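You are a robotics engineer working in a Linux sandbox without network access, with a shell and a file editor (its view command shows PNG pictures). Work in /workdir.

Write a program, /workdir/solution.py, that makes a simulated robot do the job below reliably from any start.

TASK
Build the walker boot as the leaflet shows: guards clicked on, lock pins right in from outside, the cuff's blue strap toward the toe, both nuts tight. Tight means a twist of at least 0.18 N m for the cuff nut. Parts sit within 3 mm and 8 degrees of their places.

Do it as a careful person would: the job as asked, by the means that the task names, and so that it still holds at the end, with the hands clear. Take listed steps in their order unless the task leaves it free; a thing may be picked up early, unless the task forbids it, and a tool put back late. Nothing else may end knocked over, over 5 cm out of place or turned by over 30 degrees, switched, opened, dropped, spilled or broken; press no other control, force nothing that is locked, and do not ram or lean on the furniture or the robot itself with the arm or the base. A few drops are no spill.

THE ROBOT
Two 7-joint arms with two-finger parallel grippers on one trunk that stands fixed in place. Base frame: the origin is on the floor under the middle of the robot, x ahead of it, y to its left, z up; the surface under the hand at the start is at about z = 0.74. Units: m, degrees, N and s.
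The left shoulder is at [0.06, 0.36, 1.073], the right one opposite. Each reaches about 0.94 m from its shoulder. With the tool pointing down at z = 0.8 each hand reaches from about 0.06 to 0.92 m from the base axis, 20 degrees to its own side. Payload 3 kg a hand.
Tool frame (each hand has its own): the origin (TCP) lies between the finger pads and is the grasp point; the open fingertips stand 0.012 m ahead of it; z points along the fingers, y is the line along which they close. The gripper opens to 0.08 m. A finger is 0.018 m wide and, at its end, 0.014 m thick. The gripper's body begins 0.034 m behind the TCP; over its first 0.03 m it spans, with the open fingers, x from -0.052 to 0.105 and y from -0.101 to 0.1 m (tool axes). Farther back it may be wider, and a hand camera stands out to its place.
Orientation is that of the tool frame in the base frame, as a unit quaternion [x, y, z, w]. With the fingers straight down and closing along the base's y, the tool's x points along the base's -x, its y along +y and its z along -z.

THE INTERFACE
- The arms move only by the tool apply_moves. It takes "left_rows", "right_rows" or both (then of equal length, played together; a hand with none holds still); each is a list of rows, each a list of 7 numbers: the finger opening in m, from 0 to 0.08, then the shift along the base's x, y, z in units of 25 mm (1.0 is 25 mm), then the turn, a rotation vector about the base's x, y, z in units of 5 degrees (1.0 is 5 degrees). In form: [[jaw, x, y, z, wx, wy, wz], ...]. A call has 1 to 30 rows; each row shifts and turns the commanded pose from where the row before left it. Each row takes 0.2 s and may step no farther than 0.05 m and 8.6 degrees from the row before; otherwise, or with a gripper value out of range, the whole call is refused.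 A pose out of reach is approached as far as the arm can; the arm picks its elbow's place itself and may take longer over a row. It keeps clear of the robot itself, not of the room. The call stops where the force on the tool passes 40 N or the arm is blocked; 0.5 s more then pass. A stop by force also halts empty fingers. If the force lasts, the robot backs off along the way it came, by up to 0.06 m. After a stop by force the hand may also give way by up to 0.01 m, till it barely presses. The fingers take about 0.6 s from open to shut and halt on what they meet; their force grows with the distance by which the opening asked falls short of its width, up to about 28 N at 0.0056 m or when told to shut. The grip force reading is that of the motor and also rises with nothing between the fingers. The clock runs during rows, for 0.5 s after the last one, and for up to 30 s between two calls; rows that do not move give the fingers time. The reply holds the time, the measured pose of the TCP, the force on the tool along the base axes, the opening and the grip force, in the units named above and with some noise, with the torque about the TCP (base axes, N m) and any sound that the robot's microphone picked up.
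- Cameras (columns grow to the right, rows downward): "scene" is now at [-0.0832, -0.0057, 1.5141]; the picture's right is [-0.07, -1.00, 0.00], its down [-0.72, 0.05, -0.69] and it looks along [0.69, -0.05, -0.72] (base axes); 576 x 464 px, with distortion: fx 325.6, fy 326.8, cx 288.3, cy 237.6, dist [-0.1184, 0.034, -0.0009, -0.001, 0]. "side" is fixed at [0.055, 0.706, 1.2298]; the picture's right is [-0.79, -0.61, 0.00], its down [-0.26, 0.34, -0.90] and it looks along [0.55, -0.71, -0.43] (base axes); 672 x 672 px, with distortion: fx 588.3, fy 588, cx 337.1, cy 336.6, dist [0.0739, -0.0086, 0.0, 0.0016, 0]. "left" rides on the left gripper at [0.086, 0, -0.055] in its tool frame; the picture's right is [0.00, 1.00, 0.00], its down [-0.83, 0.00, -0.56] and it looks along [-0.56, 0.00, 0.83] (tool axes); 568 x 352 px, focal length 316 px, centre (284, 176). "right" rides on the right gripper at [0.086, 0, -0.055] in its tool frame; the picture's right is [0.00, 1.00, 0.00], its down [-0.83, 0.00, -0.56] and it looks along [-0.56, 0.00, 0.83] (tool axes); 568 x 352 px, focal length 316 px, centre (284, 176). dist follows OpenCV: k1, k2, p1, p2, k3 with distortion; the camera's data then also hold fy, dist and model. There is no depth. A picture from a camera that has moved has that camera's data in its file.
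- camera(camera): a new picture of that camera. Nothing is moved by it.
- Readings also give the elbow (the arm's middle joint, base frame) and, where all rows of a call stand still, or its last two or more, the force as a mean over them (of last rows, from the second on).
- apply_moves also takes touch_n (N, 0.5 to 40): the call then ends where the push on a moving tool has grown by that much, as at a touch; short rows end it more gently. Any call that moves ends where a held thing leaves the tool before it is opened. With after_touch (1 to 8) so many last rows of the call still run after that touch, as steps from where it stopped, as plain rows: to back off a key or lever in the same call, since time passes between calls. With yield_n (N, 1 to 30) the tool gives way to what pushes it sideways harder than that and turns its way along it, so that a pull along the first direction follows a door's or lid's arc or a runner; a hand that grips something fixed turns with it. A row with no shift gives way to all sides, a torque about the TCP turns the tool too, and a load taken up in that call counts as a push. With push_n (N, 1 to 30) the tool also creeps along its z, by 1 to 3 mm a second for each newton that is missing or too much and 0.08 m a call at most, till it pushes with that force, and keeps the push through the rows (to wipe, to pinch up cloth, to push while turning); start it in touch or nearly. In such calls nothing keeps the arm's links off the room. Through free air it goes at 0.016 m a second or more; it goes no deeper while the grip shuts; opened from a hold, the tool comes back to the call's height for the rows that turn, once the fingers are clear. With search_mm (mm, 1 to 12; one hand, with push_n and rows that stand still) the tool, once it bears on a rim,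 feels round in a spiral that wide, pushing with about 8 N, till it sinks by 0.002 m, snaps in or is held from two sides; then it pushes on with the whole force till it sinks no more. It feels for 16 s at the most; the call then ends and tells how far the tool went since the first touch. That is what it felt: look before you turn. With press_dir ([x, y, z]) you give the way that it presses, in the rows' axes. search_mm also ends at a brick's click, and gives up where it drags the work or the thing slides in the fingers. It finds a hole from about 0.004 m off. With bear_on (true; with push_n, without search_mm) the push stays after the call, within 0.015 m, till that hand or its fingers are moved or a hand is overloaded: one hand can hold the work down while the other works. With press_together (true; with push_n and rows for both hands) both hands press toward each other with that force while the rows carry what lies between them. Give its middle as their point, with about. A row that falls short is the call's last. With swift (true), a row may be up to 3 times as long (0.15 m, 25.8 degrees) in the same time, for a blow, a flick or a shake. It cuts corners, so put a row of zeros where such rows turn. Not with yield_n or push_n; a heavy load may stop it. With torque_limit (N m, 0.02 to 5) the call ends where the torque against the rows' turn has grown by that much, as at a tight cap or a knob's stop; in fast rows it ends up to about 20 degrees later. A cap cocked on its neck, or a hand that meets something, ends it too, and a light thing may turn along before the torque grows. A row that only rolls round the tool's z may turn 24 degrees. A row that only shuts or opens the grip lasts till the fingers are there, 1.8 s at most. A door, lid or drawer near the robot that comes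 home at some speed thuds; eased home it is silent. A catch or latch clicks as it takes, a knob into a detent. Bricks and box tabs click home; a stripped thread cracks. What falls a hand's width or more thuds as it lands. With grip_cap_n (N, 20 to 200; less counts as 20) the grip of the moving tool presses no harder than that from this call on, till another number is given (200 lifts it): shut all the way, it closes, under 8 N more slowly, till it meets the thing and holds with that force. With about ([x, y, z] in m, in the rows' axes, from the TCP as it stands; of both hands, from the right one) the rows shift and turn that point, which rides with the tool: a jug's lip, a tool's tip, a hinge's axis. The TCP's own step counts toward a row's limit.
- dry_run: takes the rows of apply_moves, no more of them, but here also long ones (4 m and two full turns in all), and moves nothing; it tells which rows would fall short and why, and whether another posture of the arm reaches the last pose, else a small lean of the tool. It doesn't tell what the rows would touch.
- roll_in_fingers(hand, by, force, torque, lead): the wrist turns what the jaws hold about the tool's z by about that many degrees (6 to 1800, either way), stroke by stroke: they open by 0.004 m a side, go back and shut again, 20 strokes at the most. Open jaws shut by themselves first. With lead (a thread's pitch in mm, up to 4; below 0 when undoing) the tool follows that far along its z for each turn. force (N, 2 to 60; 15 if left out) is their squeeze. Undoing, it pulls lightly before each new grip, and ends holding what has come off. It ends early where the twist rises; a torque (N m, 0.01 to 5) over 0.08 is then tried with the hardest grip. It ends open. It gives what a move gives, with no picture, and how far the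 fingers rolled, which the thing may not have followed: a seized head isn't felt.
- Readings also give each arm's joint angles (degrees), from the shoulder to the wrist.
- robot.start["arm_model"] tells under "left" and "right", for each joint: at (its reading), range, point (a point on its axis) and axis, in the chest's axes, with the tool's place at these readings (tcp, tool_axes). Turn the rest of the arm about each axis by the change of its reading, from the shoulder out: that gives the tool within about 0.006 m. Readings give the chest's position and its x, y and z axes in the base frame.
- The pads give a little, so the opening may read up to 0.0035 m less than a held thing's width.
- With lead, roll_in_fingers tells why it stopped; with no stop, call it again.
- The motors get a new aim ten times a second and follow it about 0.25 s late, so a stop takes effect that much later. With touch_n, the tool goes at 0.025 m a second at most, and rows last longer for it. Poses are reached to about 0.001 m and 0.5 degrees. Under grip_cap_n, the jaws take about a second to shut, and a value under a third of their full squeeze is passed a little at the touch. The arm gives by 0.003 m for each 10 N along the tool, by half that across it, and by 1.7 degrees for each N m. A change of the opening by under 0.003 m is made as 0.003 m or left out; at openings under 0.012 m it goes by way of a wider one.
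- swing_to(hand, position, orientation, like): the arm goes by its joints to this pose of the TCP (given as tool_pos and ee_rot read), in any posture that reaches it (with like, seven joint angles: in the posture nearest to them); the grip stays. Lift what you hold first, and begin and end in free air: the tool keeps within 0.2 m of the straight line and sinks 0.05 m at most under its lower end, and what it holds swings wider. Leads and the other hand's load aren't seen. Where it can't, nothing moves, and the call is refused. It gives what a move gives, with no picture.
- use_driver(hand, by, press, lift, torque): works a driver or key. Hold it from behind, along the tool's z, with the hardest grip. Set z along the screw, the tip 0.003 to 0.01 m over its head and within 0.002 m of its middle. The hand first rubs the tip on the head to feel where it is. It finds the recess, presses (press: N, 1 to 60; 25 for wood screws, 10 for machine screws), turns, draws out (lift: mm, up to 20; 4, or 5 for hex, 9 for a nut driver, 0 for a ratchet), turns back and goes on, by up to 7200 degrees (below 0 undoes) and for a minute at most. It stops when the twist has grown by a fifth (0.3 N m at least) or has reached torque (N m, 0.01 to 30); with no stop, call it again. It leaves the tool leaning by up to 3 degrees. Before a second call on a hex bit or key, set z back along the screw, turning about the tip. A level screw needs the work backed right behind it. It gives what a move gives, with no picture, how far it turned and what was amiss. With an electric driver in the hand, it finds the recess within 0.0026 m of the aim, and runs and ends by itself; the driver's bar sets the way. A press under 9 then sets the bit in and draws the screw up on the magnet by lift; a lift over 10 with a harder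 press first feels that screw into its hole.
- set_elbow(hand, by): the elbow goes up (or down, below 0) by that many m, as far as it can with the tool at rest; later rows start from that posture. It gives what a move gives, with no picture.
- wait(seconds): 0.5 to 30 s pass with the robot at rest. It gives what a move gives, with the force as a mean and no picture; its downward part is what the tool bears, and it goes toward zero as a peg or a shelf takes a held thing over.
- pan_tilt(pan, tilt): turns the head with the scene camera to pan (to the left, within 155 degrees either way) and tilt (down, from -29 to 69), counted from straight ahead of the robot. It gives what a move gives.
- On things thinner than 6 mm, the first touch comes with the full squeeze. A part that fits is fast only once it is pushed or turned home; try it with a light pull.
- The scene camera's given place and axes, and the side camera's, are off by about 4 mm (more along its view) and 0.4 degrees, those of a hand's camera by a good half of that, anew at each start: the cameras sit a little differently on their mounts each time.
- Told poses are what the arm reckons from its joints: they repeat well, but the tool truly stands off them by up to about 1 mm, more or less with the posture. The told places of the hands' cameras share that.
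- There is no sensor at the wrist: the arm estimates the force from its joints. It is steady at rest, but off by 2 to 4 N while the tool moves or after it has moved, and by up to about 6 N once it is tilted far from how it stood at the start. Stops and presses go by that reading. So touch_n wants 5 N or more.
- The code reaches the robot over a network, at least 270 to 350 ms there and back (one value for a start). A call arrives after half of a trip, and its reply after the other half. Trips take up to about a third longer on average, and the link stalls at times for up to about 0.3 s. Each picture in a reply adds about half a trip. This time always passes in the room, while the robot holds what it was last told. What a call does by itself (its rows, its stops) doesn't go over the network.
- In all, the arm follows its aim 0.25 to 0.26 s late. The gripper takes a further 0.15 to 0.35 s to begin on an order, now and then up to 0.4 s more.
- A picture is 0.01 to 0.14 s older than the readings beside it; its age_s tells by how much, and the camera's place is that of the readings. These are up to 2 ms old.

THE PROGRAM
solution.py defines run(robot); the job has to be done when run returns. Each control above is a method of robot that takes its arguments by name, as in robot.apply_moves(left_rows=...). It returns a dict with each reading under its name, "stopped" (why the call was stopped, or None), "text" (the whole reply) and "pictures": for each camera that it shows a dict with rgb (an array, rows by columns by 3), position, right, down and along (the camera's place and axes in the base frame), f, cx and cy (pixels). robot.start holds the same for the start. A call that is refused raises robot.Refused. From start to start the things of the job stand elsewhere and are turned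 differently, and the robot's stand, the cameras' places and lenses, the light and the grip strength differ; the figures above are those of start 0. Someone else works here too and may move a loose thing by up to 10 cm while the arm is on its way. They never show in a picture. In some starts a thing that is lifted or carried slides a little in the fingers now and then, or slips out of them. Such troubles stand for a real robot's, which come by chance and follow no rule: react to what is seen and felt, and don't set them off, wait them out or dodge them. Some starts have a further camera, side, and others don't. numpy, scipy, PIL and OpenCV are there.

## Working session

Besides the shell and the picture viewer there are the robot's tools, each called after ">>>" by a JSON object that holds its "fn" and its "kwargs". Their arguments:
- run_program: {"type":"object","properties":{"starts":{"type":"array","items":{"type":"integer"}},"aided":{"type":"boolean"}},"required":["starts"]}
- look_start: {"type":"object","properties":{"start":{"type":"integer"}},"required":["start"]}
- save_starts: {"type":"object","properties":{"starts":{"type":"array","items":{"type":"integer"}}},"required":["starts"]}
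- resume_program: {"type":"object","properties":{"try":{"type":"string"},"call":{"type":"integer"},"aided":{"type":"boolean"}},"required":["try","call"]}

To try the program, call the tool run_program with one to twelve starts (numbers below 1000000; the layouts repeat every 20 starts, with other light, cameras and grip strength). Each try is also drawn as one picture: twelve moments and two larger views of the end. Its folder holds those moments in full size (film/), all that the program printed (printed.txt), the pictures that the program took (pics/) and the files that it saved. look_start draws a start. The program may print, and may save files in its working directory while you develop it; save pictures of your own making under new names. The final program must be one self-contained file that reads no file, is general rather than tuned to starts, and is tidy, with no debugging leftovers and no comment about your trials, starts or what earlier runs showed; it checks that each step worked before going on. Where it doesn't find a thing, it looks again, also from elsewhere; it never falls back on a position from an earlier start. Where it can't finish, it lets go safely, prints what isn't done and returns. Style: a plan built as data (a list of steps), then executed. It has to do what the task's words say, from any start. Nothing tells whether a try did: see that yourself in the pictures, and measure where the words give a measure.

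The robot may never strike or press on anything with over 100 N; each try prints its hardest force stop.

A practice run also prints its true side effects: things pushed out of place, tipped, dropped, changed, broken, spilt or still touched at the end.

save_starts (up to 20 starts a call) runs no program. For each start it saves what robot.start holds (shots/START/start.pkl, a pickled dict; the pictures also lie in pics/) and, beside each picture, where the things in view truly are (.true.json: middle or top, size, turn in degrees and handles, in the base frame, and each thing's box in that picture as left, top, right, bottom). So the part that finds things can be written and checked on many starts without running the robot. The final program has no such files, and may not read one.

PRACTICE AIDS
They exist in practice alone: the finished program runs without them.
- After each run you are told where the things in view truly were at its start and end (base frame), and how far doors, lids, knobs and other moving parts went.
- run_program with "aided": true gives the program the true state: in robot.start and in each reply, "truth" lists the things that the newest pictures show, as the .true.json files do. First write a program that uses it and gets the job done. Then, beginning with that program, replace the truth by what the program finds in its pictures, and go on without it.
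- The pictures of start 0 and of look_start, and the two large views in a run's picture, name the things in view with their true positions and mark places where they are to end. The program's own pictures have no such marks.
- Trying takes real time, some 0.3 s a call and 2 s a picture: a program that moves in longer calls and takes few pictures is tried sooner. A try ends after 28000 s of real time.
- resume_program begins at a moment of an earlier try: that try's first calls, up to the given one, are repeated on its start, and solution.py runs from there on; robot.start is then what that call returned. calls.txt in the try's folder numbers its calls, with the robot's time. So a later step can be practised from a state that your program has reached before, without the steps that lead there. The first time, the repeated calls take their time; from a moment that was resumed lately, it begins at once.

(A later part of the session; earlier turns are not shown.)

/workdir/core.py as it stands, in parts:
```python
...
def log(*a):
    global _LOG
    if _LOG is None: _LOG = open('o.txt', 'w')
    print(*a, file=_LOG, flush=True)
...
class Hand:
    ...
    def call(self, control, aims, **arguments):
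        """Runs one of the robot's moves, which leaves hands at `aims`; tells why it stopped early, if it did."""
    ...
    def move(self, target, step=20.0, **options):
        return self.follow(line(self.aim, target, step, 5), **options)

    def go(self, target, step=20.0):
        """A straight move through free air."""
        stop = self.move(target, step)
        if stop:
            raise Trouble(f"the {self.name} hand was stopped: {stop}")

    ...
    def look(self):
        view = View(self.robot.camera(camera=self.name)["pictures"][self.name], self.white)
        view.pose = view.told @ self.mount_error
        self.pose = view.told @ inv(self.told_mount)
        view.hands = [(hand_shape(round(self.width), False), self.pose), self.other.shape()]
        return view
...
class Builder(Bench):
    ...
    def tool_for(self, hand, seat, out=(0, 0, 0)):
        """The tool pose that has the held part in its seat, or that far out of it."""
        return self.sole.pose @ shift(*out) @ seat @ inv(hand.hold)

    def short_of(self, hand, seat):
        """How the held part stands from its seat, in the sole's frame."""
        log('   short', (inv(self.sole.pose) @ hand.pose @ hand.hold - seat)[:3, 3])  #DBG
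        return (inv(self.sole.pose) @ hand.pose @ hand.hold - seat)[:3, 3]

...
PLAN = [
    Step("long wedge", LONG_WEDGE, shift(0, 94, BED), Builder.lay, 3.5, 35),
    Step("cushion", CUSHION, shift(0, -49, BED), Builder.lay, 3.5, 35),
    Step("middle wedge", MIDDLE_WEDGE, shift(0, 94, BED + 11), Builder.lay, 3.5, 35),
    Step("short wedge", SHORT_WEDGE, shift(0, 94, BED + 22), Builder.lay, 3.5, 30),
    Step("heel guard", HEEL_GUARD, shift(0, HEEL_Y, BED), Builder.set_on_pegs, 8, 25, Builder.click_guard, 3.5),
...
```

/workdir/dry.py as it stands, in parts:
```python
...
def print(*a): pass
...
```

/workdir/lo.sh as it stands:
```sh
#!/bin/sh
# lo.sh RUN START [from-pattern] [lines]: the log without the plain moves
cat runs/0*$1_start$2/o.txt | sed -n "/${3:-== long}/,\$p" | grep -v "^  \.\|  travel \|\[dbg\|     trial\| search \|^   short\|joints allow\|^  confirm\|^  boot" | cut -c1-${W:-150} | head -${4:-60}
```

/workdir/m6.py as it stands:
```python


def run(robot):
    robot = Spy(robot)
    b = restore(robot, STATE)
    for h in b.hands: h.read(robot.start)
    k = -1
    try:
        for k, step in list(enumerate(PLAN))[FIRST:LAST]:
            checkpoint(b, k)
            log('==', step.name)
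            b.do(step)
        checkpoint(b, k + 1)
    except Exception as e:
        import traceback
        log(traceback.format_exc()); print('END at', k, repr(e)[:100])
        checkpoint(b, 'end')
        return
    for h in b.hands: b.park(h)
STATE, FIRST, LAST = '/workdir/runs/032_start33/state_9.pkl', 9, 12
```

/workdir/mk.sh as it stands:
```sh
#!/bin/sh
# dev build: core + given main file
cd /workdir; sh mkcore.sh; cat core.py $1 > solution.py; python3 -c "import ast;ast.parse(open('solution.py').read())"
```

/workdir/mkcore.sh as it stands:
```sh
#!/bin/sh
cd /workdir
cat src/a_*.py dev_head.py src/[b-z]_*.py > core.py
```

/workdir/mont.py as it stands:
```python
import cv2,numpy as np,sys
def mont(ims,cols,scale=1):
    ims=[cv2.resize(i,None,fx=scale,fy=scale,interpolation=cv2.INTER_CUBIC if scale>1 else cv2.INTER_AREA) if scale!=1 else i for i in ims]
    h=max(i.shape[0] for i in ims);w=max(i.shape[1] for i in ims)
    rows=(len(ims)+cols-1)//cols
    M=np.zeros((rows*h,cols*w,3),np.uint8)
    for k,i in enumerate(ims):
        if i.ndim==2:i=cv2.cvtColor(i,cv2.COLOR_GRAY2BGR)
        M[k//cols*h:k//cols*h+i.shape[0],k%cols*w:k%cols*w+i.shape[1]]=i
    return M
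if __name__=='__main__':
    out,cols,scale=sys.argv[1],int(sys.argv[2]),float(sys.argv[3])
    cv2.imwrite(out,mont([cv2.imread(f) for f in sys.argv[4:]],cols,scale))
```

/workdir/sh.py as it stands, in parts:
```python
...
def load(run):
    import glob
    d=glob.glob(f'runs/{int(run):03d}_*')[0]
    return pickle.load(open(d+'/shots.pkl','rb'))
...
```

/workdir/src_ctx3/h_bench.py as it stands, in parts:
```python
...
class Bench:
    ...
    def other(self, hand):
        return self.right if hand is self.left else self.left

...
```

```bash
cd /workdir && W=330 sh lo.sh 33 33 "== right lock" 50; grep "\[dbg" runs/033_start33/o.txt | tr -d '\n' | sed 's/ *\[dbg//g'
```

```text
== right lock pin
  choose lock pin: left grip 4 twin [-30.   0.   0.] cost 1.98 q [ -3.  10.  -1. 142.  37.  43.  41.] [ 40.  65.  -4.  55. -37.  70. -13.]
  measure held [0.92, 0.0] [120, 0] [-0.27 -0.14  0.86  0.07  0.69 -0.1 ] n 15
  measure held [0.85, 0.0] [47, 0] [-0.03 -0.01  0.08 -0.01  0.37  0.02] n 15
  inspect lock pin off [ 9.11 -0.55  0.13 -0.13  2.   -1.26] share [0.37, 0.75, 0.74] [(112, 88), (0, 0)] colour 0.90
  poise right 24 0.76 11
  poise left 34 1.21 17
   894 left apply [25, 25] {'touch_n': 32} [678.3 184.7 791.8] off [0. 0. 0.] F [-4.2, 1.5, 0.2] w 0.0 TOUCH 18 
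   894 right apply [25, 25] {'touch_n': 32} [730.5  -1.2 795.8] off [0. 0. 0.] F [2.1, -2.6, -0.2] w 0.0 TOUCH 18 
  span [array([-96.36,  84.93,  51.5 ]), array([96.69, 80.71, 55.26])]
  inspect lock pin off [ 5.02 -0.15  0.86 -3.67  2.04  0.42] share [0.67, 0.67, 0.68] [(0, 0), (117, 83)] colour 0.98
  inspect lock pin off [ 0.67 -0.17  0.09 -3.6   1.78  0.56] share [0.72, 0.72, 0.71] [(89, 71), (82, 56)] colour 0.59
## checkpoint 10 call 490 sim 929 real 327 in calls 183
== cuff
  choose cuff: left grip 1 twin [0. 0. 0.] cost 0.67 q [  -5.   41.   -0.   85.   -0.   53. -113.] [ 19.  36.   2.  73.  -1.  71. -52.]
  measure held [0.96, 0.8] [260, 523] [-0.08 -0.57  0.04  0.13  0.31  0.69] n 1
  inspect cuff off [ 0.87 -0.31 -0.07 -0.06 -0.12 -0.11] share [0.86, 0.86, 0.86] [(627, 597), (731, 578)] colour 0.83
## checkpoint 11 call 519 sim 988 real 421 in calls 272
== right nut
  choose nut: left grip 3 twin [ 0.  0. 60.] cost 0.50 q [  8.  23.   0. 120.  -2.  37. -50.] [ 25.  37.   2.  74.  -1.  69. -46.]
  measure held [0.87, 0.86] [110, 111] [ 0.25 -0.04  0.89  0.08  0.07  0.  ] n 1
   1100 left roll_ [] {'by': 1800, 'lead': 1.0, 'torque': 0.25} [716.2  37.5 957.9] off [0. 0. 0.] F [-2.6, -1.9, 2.1] w 38.5  {'fingers rolled': 1060.0, 'strokes': 7}
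  nut [-0.59  0.25  5.9 ] time_s: 1100.3
left_tool_pos: [0.7162, 0.0375, 0.9579]
left_ee_rot: [0.894, -0.448, 0.004, -0.004]
left_force: [-2.6, -1.9, 2.1]
left_mean force: [-2.49, -1.85, 2.09]
left_wrist_torque: [-0.02, -0.17, -0.16]
left_grip_width: 0.0385
left_finger_force: 0.2
left_joint angles: [0.1, 45.1, 37.2, 77.4, -2
   1164 left roll_ [] {'by': 1800, 'lead': 1.0, 'torque': 0.25} [716.2  37.9 955.9] off [0. 0. 0.] F [-2.6, -0.7, 0.9] w 38.5  {'fingers rolled': 900.0, 'strokes': 6}
  nut [-0.65  0.32  3.91] time_s: 1164.3
left_tool_pos: [0.7162, 0.0379, 0.9559]
left_ee_rot: [0.894, -0.448, 0.009, 0.003]
left_force: [-2.6, -0.7, 0.9]
left_mean force: [-2.62, -0.64, 1.02]
left_wrist_torque: [-0.19, -0.23, -0.09]
left_grip_width: 0.0385
left_finger_force: 0.1
left_joint angles: [-1.6, 45.5, 39.0, 78.2, -2
   1221 left roll_ [] {'by': 1800, 'lead': 1.0, 'torque': 0.25} [715.5  37.7 955.9] off [0. 0. 0.] F [-2.5, -0.8, 2.2] w 38.2 the twist at the wrist rose to the torque asked for {'fingers rolled': 365.0, 'strokes': 6}
  nut [-1.27 -0.71  3.89] time_s: 1221.0
left_tool_pos: [0.7155, 0.0377, 0.9559]
left_ee_rot: [0.628, 0.778, -0.002, 0.005]
left_force: [-2.5, -0.8, 2.2]
left_mean force: [-2.57, -0.89, 2.06]
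left_wrist_torque: [-0.19, -0.2, -0.29]
left_grip_width: 0.0382
left_finger_force: 0.0
 0 pick] 1 measure] 2 measure] 3 measure] 4 measure] 5 inspect] 6 inspect] 7 poise] 8 poise] 9 pressed] 10 pressed] 11 inspect] 12 inspect] 13 inspect] 14 inspect] 15 pick] 16 measure] 17 measure] 18 inspect] 19 inspect] 20 pick] 21 measure] 22 measure] 23 screw] 24 screw] 25 screw] 26 screw] 27 screw] 28 inspect] 29 inspect]
```

View /workdir/runs/033_start33/film.png

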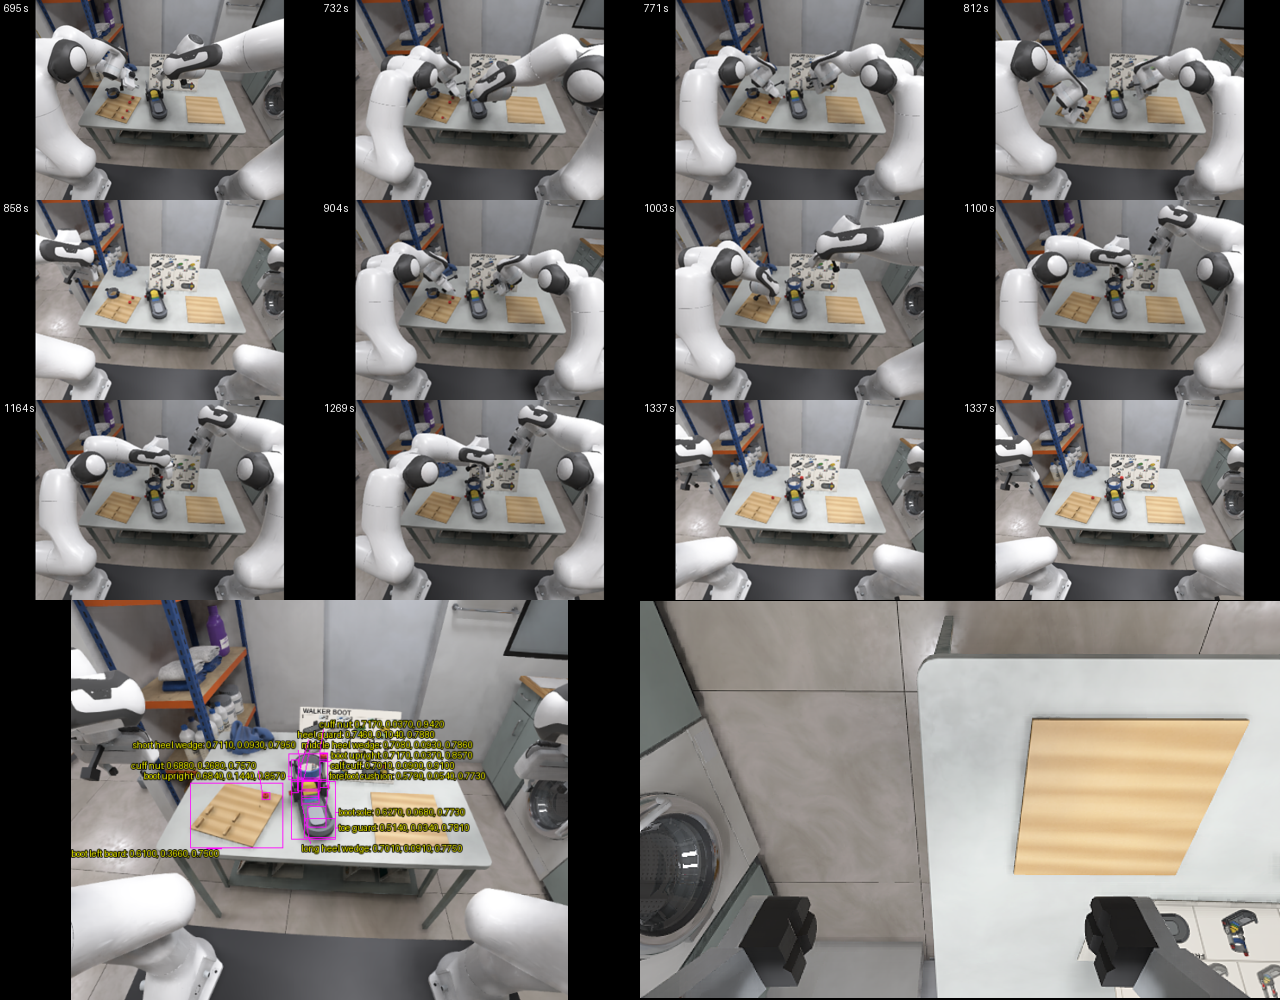

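```bash
cd /workdir && sed -n '/== right nut/,$p' runs/033_start33/o.txt | grep -v "^left_\(tool\|force\|grip\|finger\|mean\)\|dbg\|trial\|travel" | cut -c1-230 | sed -n '14,60p'; python3 mont.py v/a.png 3 0.45 runs/033_start33/dbg/02[12379].jpg runs/033_start33/dbg/028.jpg
```

```text
  .1014 right apply [24]  [ 399.5 -520.  1109.6] off [-0.5  0.  -0.4] F [-0.4, -0.6, -0.8] w 79.8  
  .1015 right swing []  [ 399.7 -520.1 1109.8] off [-0.3 -0.1 -0.2] F [-0.8, -0.9, -1.6] w 79.8  
  .1020 left apply [20]  [715.9  36.6 989.7] off [-0.6 -0.1 -0.3] F [-2.2, 0.1, 0.3] w 24.3  
  .1022 left swing []  [716.1  37.1 990.1] off [-0.4  0.4  0.1] F [-2.3, -0.4, 1.0] w 24.3  
  .1022 left apply [1]  [716.5  36.7 976.9] off [-0.   0.  -0.2] F [-3.2, -0.5, 1.5] w 24.3  
  .1028 right apply [22]  [ 749.5 -153.  1135.6] off [-0.3 -0.4  0.2] F [0.1, -1.6, -0.7] w 79.8  
  .1029 right swing []  [ 749.7 -152.8 1135.7] off [-0.1 -0.2  0.3] F [-0.2, 0.6, -0.2] w 79.8  
  boot [0.91, 0.9] [225, 466] [ 0.16  0.26 -0.04]
  measure held [0.87, 0.86] [110, 111] [ 0.25 -0.04  0.89  0.08  0.07  0.  ] n 1
  .1032 left apply [3]  [716.5  36.8 969.2] off [-0.2  0.2  0.2] F [-1.9, -2.1, 2.7] w 24.3  
  .1035 left apply [8] {'touch_n': 10} [716.5  36.7 960.3] off [-0.2  0.2  0.3] F [-3.6, -1.5, 2.4] w 24.3  
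   short [-0.18 -0.22  8.3 ]
   1100 left roll_ [] {'by': 1800, 'lead': 1.0, 'torque': 0.25} [716.2  37.5 957.9] off [0. 0. 0.] F [-2.6, -1.9, 2.1] w 38.5  {'fingers rolled': 1060.0, 'strokes': 7}
   short [-0.59  0.25  5.9 ]
  nut [-0.59  0.25  5.9 ] time_s: 1100.3
left_ee_rot: [0.894, -0.448, 0.004, -0.004]
left_wrist_torque: [-0.02, -0.17, -0.16]
left_joint angles: [0.1, 45.1, 37.2, 77.4, -2
   1164 left roll_ [] {'by': 1800, 'lead': 1.0, 'torque': 0.25} [716.2  37.9 955.9] off [0. 0. 0.] F [-2.6, -0.7, 0.9] w 38.5  {'fingers rolled': 900.0, 'strokes': 6}
   short [-0.65  0.32  3.91]
  nut [-0.65  0.32  3.91] time_s: 1164.3
left_ee_rot: [0.894, -0.448, 0.009, 0.003]
left_wrist_torque: [-0.19, -0.23, -0.09]
left_joint angles: [-1.6, 45.5, 39.0, 78.2, -2
   1221 left roll_ [] {'by': 1800, 'lead': 1.0, 'torque': 0.25} [715.5  37.7 955.9] off [0. 0. 0.] F [-2.5, -0.8, 2.2] w 38.2 the twist at the wrist rose to the torque asked for {'fingers rolled': 365.0, 'strokes': 6}
   short [-1.27 -0.71  3.89]
  nut [-1.27 -0.71  3.89] time_s: 1221.0
left_ee_rot: [0.628, 0.778, -0.002, 0.005]
left_wrist_torque: [-0.19, -0.2, -0.29]
left_joint angles: [15.7, 39.6, 14.1, 78.8, -9.
   1269 left roll_ [] {'by': 1800, 'lead': 1.0, 'torque': 0.25} [716.5  36.9 956.7] off [0. 0. 0.] F [-2.7, -0.5, 1.4] w 38.7 the twist at the wrist rose to the torque asked for {'fingers rolled': 177.0, 'strokes': 6}
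   short [-0.23 -0.01  4.69]
  nut [-0.23 -0.01  4.69] time_s: 1269.0
left_ee_rot: [0.677, 0.736, -0.003, 0.004]
left_wrist_torque: [-0.26, -0.27, -0.07]
left_joint angles: [14.5, 40.2, 15.8, 78.1, -1
   1315 left roll_ [] {'by': 1800, 'lead': 1.0, 'torque': 0.25} [717.8  35.5 956.2] off [0. 0. 0.] F [-2.6, 0.1, 2.5] w 38.5 the twist at the wrist rose to the torque asked for {'fingers rolled': 385.0, 'strokes': 5}
   short [1.59 0.68 4.2 ]
  nut [1.59 0.68 4.2 ] time_s: 1314.8
left_ee_rot: [0.436, 0.9, -0.005, 0.004]
left_wrist_torque: [-0.32, -0.18, 0.11]
left_joint angles: [18.3, 39.9, 10.7, 77.7, -7.0, 6
  .1317 left apply [4]  [717.8  35.5 956.3] off [0.  0.  0.1] F [-2.6, 0.2, 2.5] w 41.5  
  .1318 left apply [3]  [717.5  35.6 971.3] off [-0.3 -0.1  0.1] F [-2.6, -0.9, 1.1] w 41.5  
  .1320 left apply [2]  [ 717.4   36.7 1001.5] off [-0.3  0.6  0.3] F [-2.7, -0.1, 1.1] w 41.5  
  .1321 left apply [2]  [ 718.    36.5 1041.4] off [ 0.4 -0.1  0.2] F [-3.4, 0.0, 0.9] w 80.0  
  boot [0.84, 0.89] [168, 466] [ 0.11 -0.05  0.  ]
```

View /workdir/v/a.png

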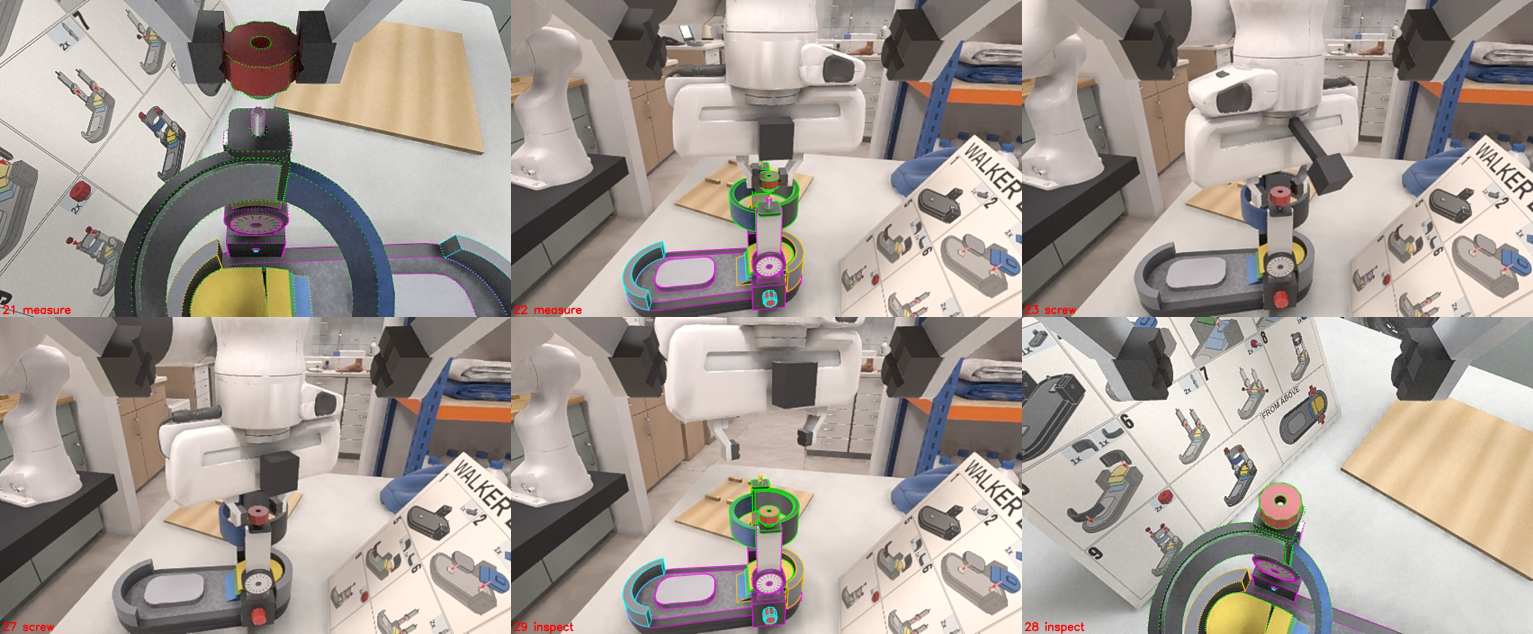

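```bash
cd /workdir && cat > m7.py <<'EOF'


def tell(b, hand):
    hand.other.look()
    t = b.robot.truth
    t = t if isinstance(t, list) else t.get('things', t)
    log('   TRUE', [(x['name'][-4:], {k: v for k, v in x.items() if k in ('middle', 'turn', 'turn_deg', 'yaw')}) for x in t if 'nut' in x['name'] and x['middle'][2] > 0.85 or 'sole' in x['name']])
def start_nut(self, hand, step, seat):
    hand.go(self.tool_for(hand, seat, (step.rim + 4) * Z), 4)
    hand.other.look(); log(str(self.robot.truth)[:600])
    for z in (8, 6, 4, 2):
        hand.move(self.tool_for(hand, seat, z * Z), 1.2, touch_n=10)
        self.short_of(hand, seat); tell(self, hand)
        if hand.reply['stopped']: break
    for k in range(4):
        stop = hand.call("roll_in_fingers", {hand: None}, hand=hand.name, by=1800, lead=1.0, torque=0.07)
        self.short_of(hand, seat); tell(self, hand)
        if stop: break
    for tq in (0.12, 0.18, 0.25, 0.25, 0.32, 0.4, 0.55):
        stop = hand.call("roll_in_fingers", {hand: None}, hand=hand.name, by=360, lead=1.0, torque=tq)
        self.short_of(hand, seat); tell(self, hand)
PLAN[11].insert = start_nut
EOF
sed "s#^STATE.*#STATE, FIRST, LAST = '/workdir/runs/033_start33/state_11.pkl', 11, 12#" m6.py >> m7.py; sh mk.sh m7.py; python3 - <<'EOF'
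import json,glob
f=glob.glob('/workdir/shots/*/pics/*scene*.true.json')+glob.glob('/workdir/shots/*/*scene*.true.json')
print(f[0]); print(str(json.load(open(f[0])))[:700])
EOF
```

```text
/workdir/shots/3/pics/000_scene.true.json
{'time_s': 0.0, 'things': [{'name': 'boot sole', 'centre': [0.594, -0.077, 0.773], 'size': [0.134, 0.282, 0.066], 'yaw': -88.0, 'tilt': 0, 'foot_top_z': [0.74, 0.806], 'box': [279, 202, 323, 269]}, {'name': 'long heel wedge', 'centre': [0.554, -0.353, 0.755], 'size': [0.056, 0.094, 0.015], 'yaw': -86.0, 'tilt': 0, 'foot_top_z': [0.748, 0.763], 'box': [375, 229, 397, 254]}, {'name': 'middle heel wedge', 'centre': [0.549, -0.48, 0.755], 'size': [0.056, 0.079, 0.015], 'yaw': -6.0, 'tilt': 0, 'foot_top_z': [0.748, 0.763], 'box': [409, 233, 435, 248]}, {'name': 'short heel wedge', 'centre': [0.558, -0.262, 0.753], 'size': [0.056, 0.074, 0.011], 'yaw': -86.0, 'tilt': 0, 'foot_top_z': [0.748, 0.759
```

```bash
cd /workdir && sed -i "s/if k in ('middle', 'turn', 'turn_deg', 'yaw')/if k in ('centre', 'yaw', 'foot_top_z')/; s/x\['middle'\]\[2\]/x['centre'][2]/" m7.py && sed -i "s/    t = t if isinstance(t, list) else t.get('things', t)/    t = t if isinstance(t, list) else t.get('things', t)\n    if not isinstance(t, list) or not isinstance(t[0], dict): return log('   RAW', str(t)[:300])/" m7.py && sh mk.sh m7.py
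```

```text
(no output)
```

>>> {"fn": "resume_program", "kwargs": {"try": "033_start33", "call": 519, "aided": true}}

```text
start 33: the program ran to its end; ended at 1412 s after 61 calls; force stops 0; side effects: none; picture: runs/034_start33/film.png
truly, at the start (base frame, m): boot sole middle [0.624, 0.069, 0.773], turned -73.0 degrees; long heel wedge middle [0.538, -0.295, 0.755], turned -90.0 degrees; middle heel wedge middle [0.517, -0.391, 0.755], turned 130.0 degrees; short heel wedge middle [0.548, -0.205, 0.753], turned -90.0 degrees; forefoot cushion middle [0.68, -0.203, 0.753], turned -90.0 degrees; calf cuff middle [0.727, 0.444, 0.77], turned -108.0 degrees; boot upright middle [0.518, 0.426, 0.764], turned -51.0 degrees; lock pin middle [0.483, 0.291, 0.757], turned -104.0 degrees; boot upright middle [0.584, 0.41, 0.764], turned -51.0 degrees; lock pin middle [0.549, 0.274, 0.757], turned -104.0 degrees; toe guard middle [0.718, -0.343, 0.761], turned -90.0 degrees; heel guard middle [0.641, -0.343, 0.768], turned -90.0 degrees; cuff nut middle [0.635, 0.282, 0.757], turned 166.0 degrees; cuff nut middle [0.688, 0.268, 0.757], turned 166.0 degrees; boot left board middle [0.61, 0.366, 0.75], turned -104.0 degrees; boot leaflet middle [0.915, -0.061, 0.873], turned -92.0 degrees
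truly, at the end (base frame, m): boot sole middle [0.627, 0.068, 0.773], turned -73.0 degrees; long heel wedge middle [0.701, 0.091, 0.775], turned -73.0 degrees; middle heel wedge middle [0.708, 0.093, 0.786], turned -73.0 degrees; short heel wedge middle [0.711, 0.093, 0.795], turned -73.0 degrees; forefoot cushion middle [0.579, 0.054, 0.773], turned -74.0 degrees; calf cuff middle [0.701, 0.089, 0.91], turned -73.0 degrees; boot upright middle [0.717, 0.037, 0.857], turned -75.0 degrees; lock pin middle [0.719, 0.029, 0.79], turned 107.0 degrees; boot upright middle [0.685, 0.144, 0.857], turned -73.0 degrees; lock pin middle [0.682, 0.151, 0.79], turned -73.0 degrees; toe guard middle [0.514, 0.034, 0.781], turned -73.0 degrees; heel guard middle [0.746, 0.104, 0.788], turned -73.0 degrees; cuff nut middle [0.717, 0.037, 0.942], turned 124.0 degrees; cuff nut middle [0.688, 0.268, 0.757], turned 166.0 degrees; boot left board middle [0.61, 0.366, 0.75], turned -104.0 degrees
```

```bash
cd /workdir; sed -n '/== right nut/,$p' runs/034_start33/o.txt | grep "TRUE\|RAW\|roll_\|short\|touch_n\|inspect" | cut -c1-260
```

```text
  .1004 left apply [6] {'touch_n': 12} [633.6 282.3 766.6] off [-0.8  0.3  0.3] F [-1.6, 0.1, 3.3] w 33.8  
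[{'name': 'boot sole', 'centre': [0.627, 0.068, 0.773], 'size': [0.134, 0.282, 0.066], 'yaw': -73.0, 'tilt': 0, 'foot_top_z': [0.74, 0.806]}, {'name': 'long heel wedge', 'centre': [0.701, 0.091, 0.775], 'size': [0.056, 0.094, 0.015], 'yaw': -73.0, 'tilt': 0, '
  .1035 left apply [8] {'touch_n': 10} [716.4  36.9 959.9] off [-0.2 -0.1  0.2] F [-2.9, -0.1, 1.7] w 24.3  
   short [ 0.01 -0.19  8.17]
   TRUE [('sole', {'centre': [0.627, 0.068, 0.773], 'yaw': -73.0, 'foot_top_z': [0.74, 0.806]}), (' nut', {'centre': [0.717, 0.036, 0.951], 'yaw': 149.0, 'foot_top_z': [0.941, 0.96]})]
  .1037 left apply [2] {'touch_n': 10} [716.5  36.9 957.6] off [-0.1 -0.1 -0.1] F [-1.4, 0.4, 2.4] w 24.3  
   short [ 0.01 -0.06  5.87]
   TRUE [('sole', {'centre': [0.627, 0.068, 0.773], 'yaw': -73.0, 'foot_top_z': [0.74, 0.806]}), (' nut', {'centre': [0.717, 0.036, 0.948], 'yaw': 149.0, 'foot_top_z': [0.939, 0.958]})]
  .1038 left apply [2] {'touch_n': 10} [716.9  37.2 957.7] off [0.3 0.2 2. ] F [-2.3, 0.4, 4.6] w 24.0  
   short [-0.07  0.29  5.97]
   TRUE [('sole', {'centre': [0.627, 0.068, 0.773], 'yaw': -73.0, 'foot_top_z': [0.74, 0.806]}), (' nut', {'centre': [0.717, 0.036, 0.948], 'yaw': 149.0, 'foot_top_z': [0.939, 0.958]})]
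  .1040 left apply [2] {'touch_n': 10} [717.   37.2 957.7] off [0.4 0.2 4. ] F [-2.8, 0.5, 7.9] w 24.0  
   short [-0.04  0.39  5.97]
   TRUE [('sole', {'centre': [0.627, 0.068, 0.773], 'yaw': -73.0, 'foot_top_z': [0.74, 0.806]}), (' nut', {'centre': [0.717, 0.036, 0.948], 'yaw': 149.0, 'foot_top_z': [0.939, 0.958]})]
   1104 left roll_ [] {'by': 1800, 'lead': 1.0, 'torque': 0.07} [717.3  39.  955.9] off [0. 0. 0.] F [-3.3, -0.5, 1.1] w 38.5  {'fingers rolled': 880.0, 'strokes': 6}
   short [-2.15  1.18  4.17]
   TRUE [('sole', {'centre': [0.627, 0.068, 0.773], 'yaw': -73.0, 'foot_top_z': [0.74, 0.806]}), (' nut', {'centre': [0.717, 0.037, 0.946], 'yaw': -7.0, 'foot_top_z': [0.936, 0.955]})]
   1164 left roll_ [] {'by': 1800, 'lead': 1.0, 'torque': 0.07} [717.9  38.2 954.1] off [0. 0. 0.] F [-2.4, 0.2, 1.4] w 38.5  {'fingers rolled': 720.0, 'strokes': 5}
   short [-1.03  1.51  2.37]
   TRUE [('sole', {'centre': [0.627, 0.068, 0.773], 'yaw': -73.0, 'foot_top_z': [0.74, 0.806]}), (' nut', {'centre': [0.717, 0.037, 0.944], 'yaw': -7.0, 'foot_top_z': [0.934, 0.954]})]
   1228 left roll_ [] {'by': 1800, 'lead': 1.0, 'torque': 0.07} [717.7  38.3 952.1] off [0. 0. 0.] F [-3.1, -0.8, 1.2] w 38.5 the twist at the wrist rose to the torque asked for {'fingers rolled': 545.0, 'strokes': 6}
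   short [-1.    1.53  0.37]
   TRUE [('sole', {'centre': [0.627, 0.068, 0.773], 'yaw': -73.0, 'foot_top_z': [0.74, 0.806]}), (' nut', {'centre': [0.717, 0.037, 0.942], 'yaw': 150.0, 'foot_top_z': [0.933, 0.952]})]
   1242 left roll_ [] {'by': 360, 'lead': 1.0, 'torque': 0.12} [717.9  37.2 952.9] off [0. 0. 0.] F [-2.4, -0.1, 1.7] w 38.5 the twist at the wrist rose to the torque asked for {'fingers rolled': 2.0, 'strokes': 2}
   short [0.15 1.32 1.17]
   TRUE [('sole', {'centre': [0.627, 0.068, 0.773], 'yaw': -73.0, 'foot_top_z': [0.74, 0.806]}), (' nut', {'centre': [0.717, 0.037, 0.942], 'yaw': 142.0, 'foot_top_z': [0.933, 0.952]})]
   1256 left roll_ [] {'by': 360, 'lead': 1.0, 'torque': 0.18} [717.6  36.7 953.2] off [0. 0. 0.] F [-2.1, -0.4, 1.1] w 38.5 the twist at the wrist rose to the torque asked for {'fingers rolled': 2.0, 'strokes': 2}
   short [0.51 0.81 1.47]
   TRUE [('sole', {'centre': [0.627, 0.068, 0.773], 'yaw': -73.0, 'foot_top_z': [0.74, 0.806]}), (' nut', {'centre': [0.717, 0.037, 0.942], 'yaw': 134.0, 'foot_top_z': [0.933, 0.952]})]
   1270 left roll_ [] {'by': 360, 'lead': 1.0, 'torque': 0.25} [717.6  36.4 953.2] off [0. 0. 0.] F [-1.5, 0.2, 1.1] w 38.5 the twist at the wrist rose to the torque asked for {'fingers rolled': 2.0, 'strokes': 2}
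   short [0.75 0.68 1.47]
   TRUE [('sole', {'centre': [0.627, 0.068, 0.773], 'yaw': -73.0, 'foot_top_z': [0.74, 0.806]}), (' nut', {'centre': [0.717, 0.037, 0.942], 'yaw': 131.0, 'foot_top_z': [0.933, 0.952]})]
   1287 left roll_ [] {'by': 360, 'lead': 1.0, 'torque': 0.25} [717.6  37.  953.4] off [0. 0. 0.] F [-2.3, -0.3, 0.3] w 38.5 the twist at the wrist rose to the torque asked for {'fingers rolled': 55.0, 'strokes': 2}
   short [0.24 0.72 1.67]
   TRUE [('sole', {'centre': [0.627, 0.068, 0.773], 'yaw': -73.0, 'foot_top_z': [0.74, 0.806]}), (' nut', {'centre': [0.717, 0.037, 0.942], 'yaw': 130.0, 'foot_top_z': [0.933, 0.952]})]
   1318 left roll_ [] {'by': 360, 'lead': 1.0, 'torque': 0.32} [717.4  37.  953.5] off [0. 0. 0.] F [-3.5, 1.5, 1.8] w 38.2 the twist at the wrist rose to the torque asked for {'fingers rolled': 239.0, 'strokes': 4}
   short [0.02 0.54 1.77]
   TRUE [('sole', {'centre': [0.627, 0.068, 0.773], 'yaw': -73.0, 'foot_top_z': [0.74, 0.806]}), (' nut', {'centre': [0.717, 0.037, 0.942], 'yaw': 125.0, 'foot_top_z': [0.933, 0.952]})]
   1352 left roll_ [] {'by': 360, 'lead': 1.0, 'torque': 0.4} [716.5  36.7 953.2] off [0. 0. 0.] F [-1.8, -2.0, 0.7] w 38.5  {'fingers rolled': 360.0, 'strokes': 3}
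   short [-0.1  -0.43  1.47]
   TRUE [('sole', {'centre': [0.627, 0.068, 0.773], 'yaw': -73.0, 'foot_top_z': [0.74, 0.806]}), (' nut', {'centre': [0.717, 0.037, 0.942], 'yaw': 124.0, 'foot_top_z': [0.933, 0.952]})]
   1385 left roll_ [] {'by': 360, 'lead': 1.0, 'torque': 0.55} [717.   36.8 953.7] off [0. 0. 0.] F [-2.0, -1.5, 1.2] w 38.5  {'fingers rolled': 360.0, 'strokes': 3}
   short [-0.1  -0.03  1.97]
   TRUE [('sole', {'centre': [0.627, 0.068, 0.773], 'yaw': -73.0, 'foot_top_z': [0.74, 0.806]}), (' nut', {'centre': [0.717, 0.037, 0.942], 'yaw': 124.0, 'foot_top_z': [0.933, 0.952]})]
  inspect nut off [-0.73  0.25  0.    0.84 -0.08 -0.15] share [0.88, 0.88, 0.24] [(139, 123), (160, 146)] colour 0.74
   [dbg 3 inspect]
   [dbg 4 inspect]
```

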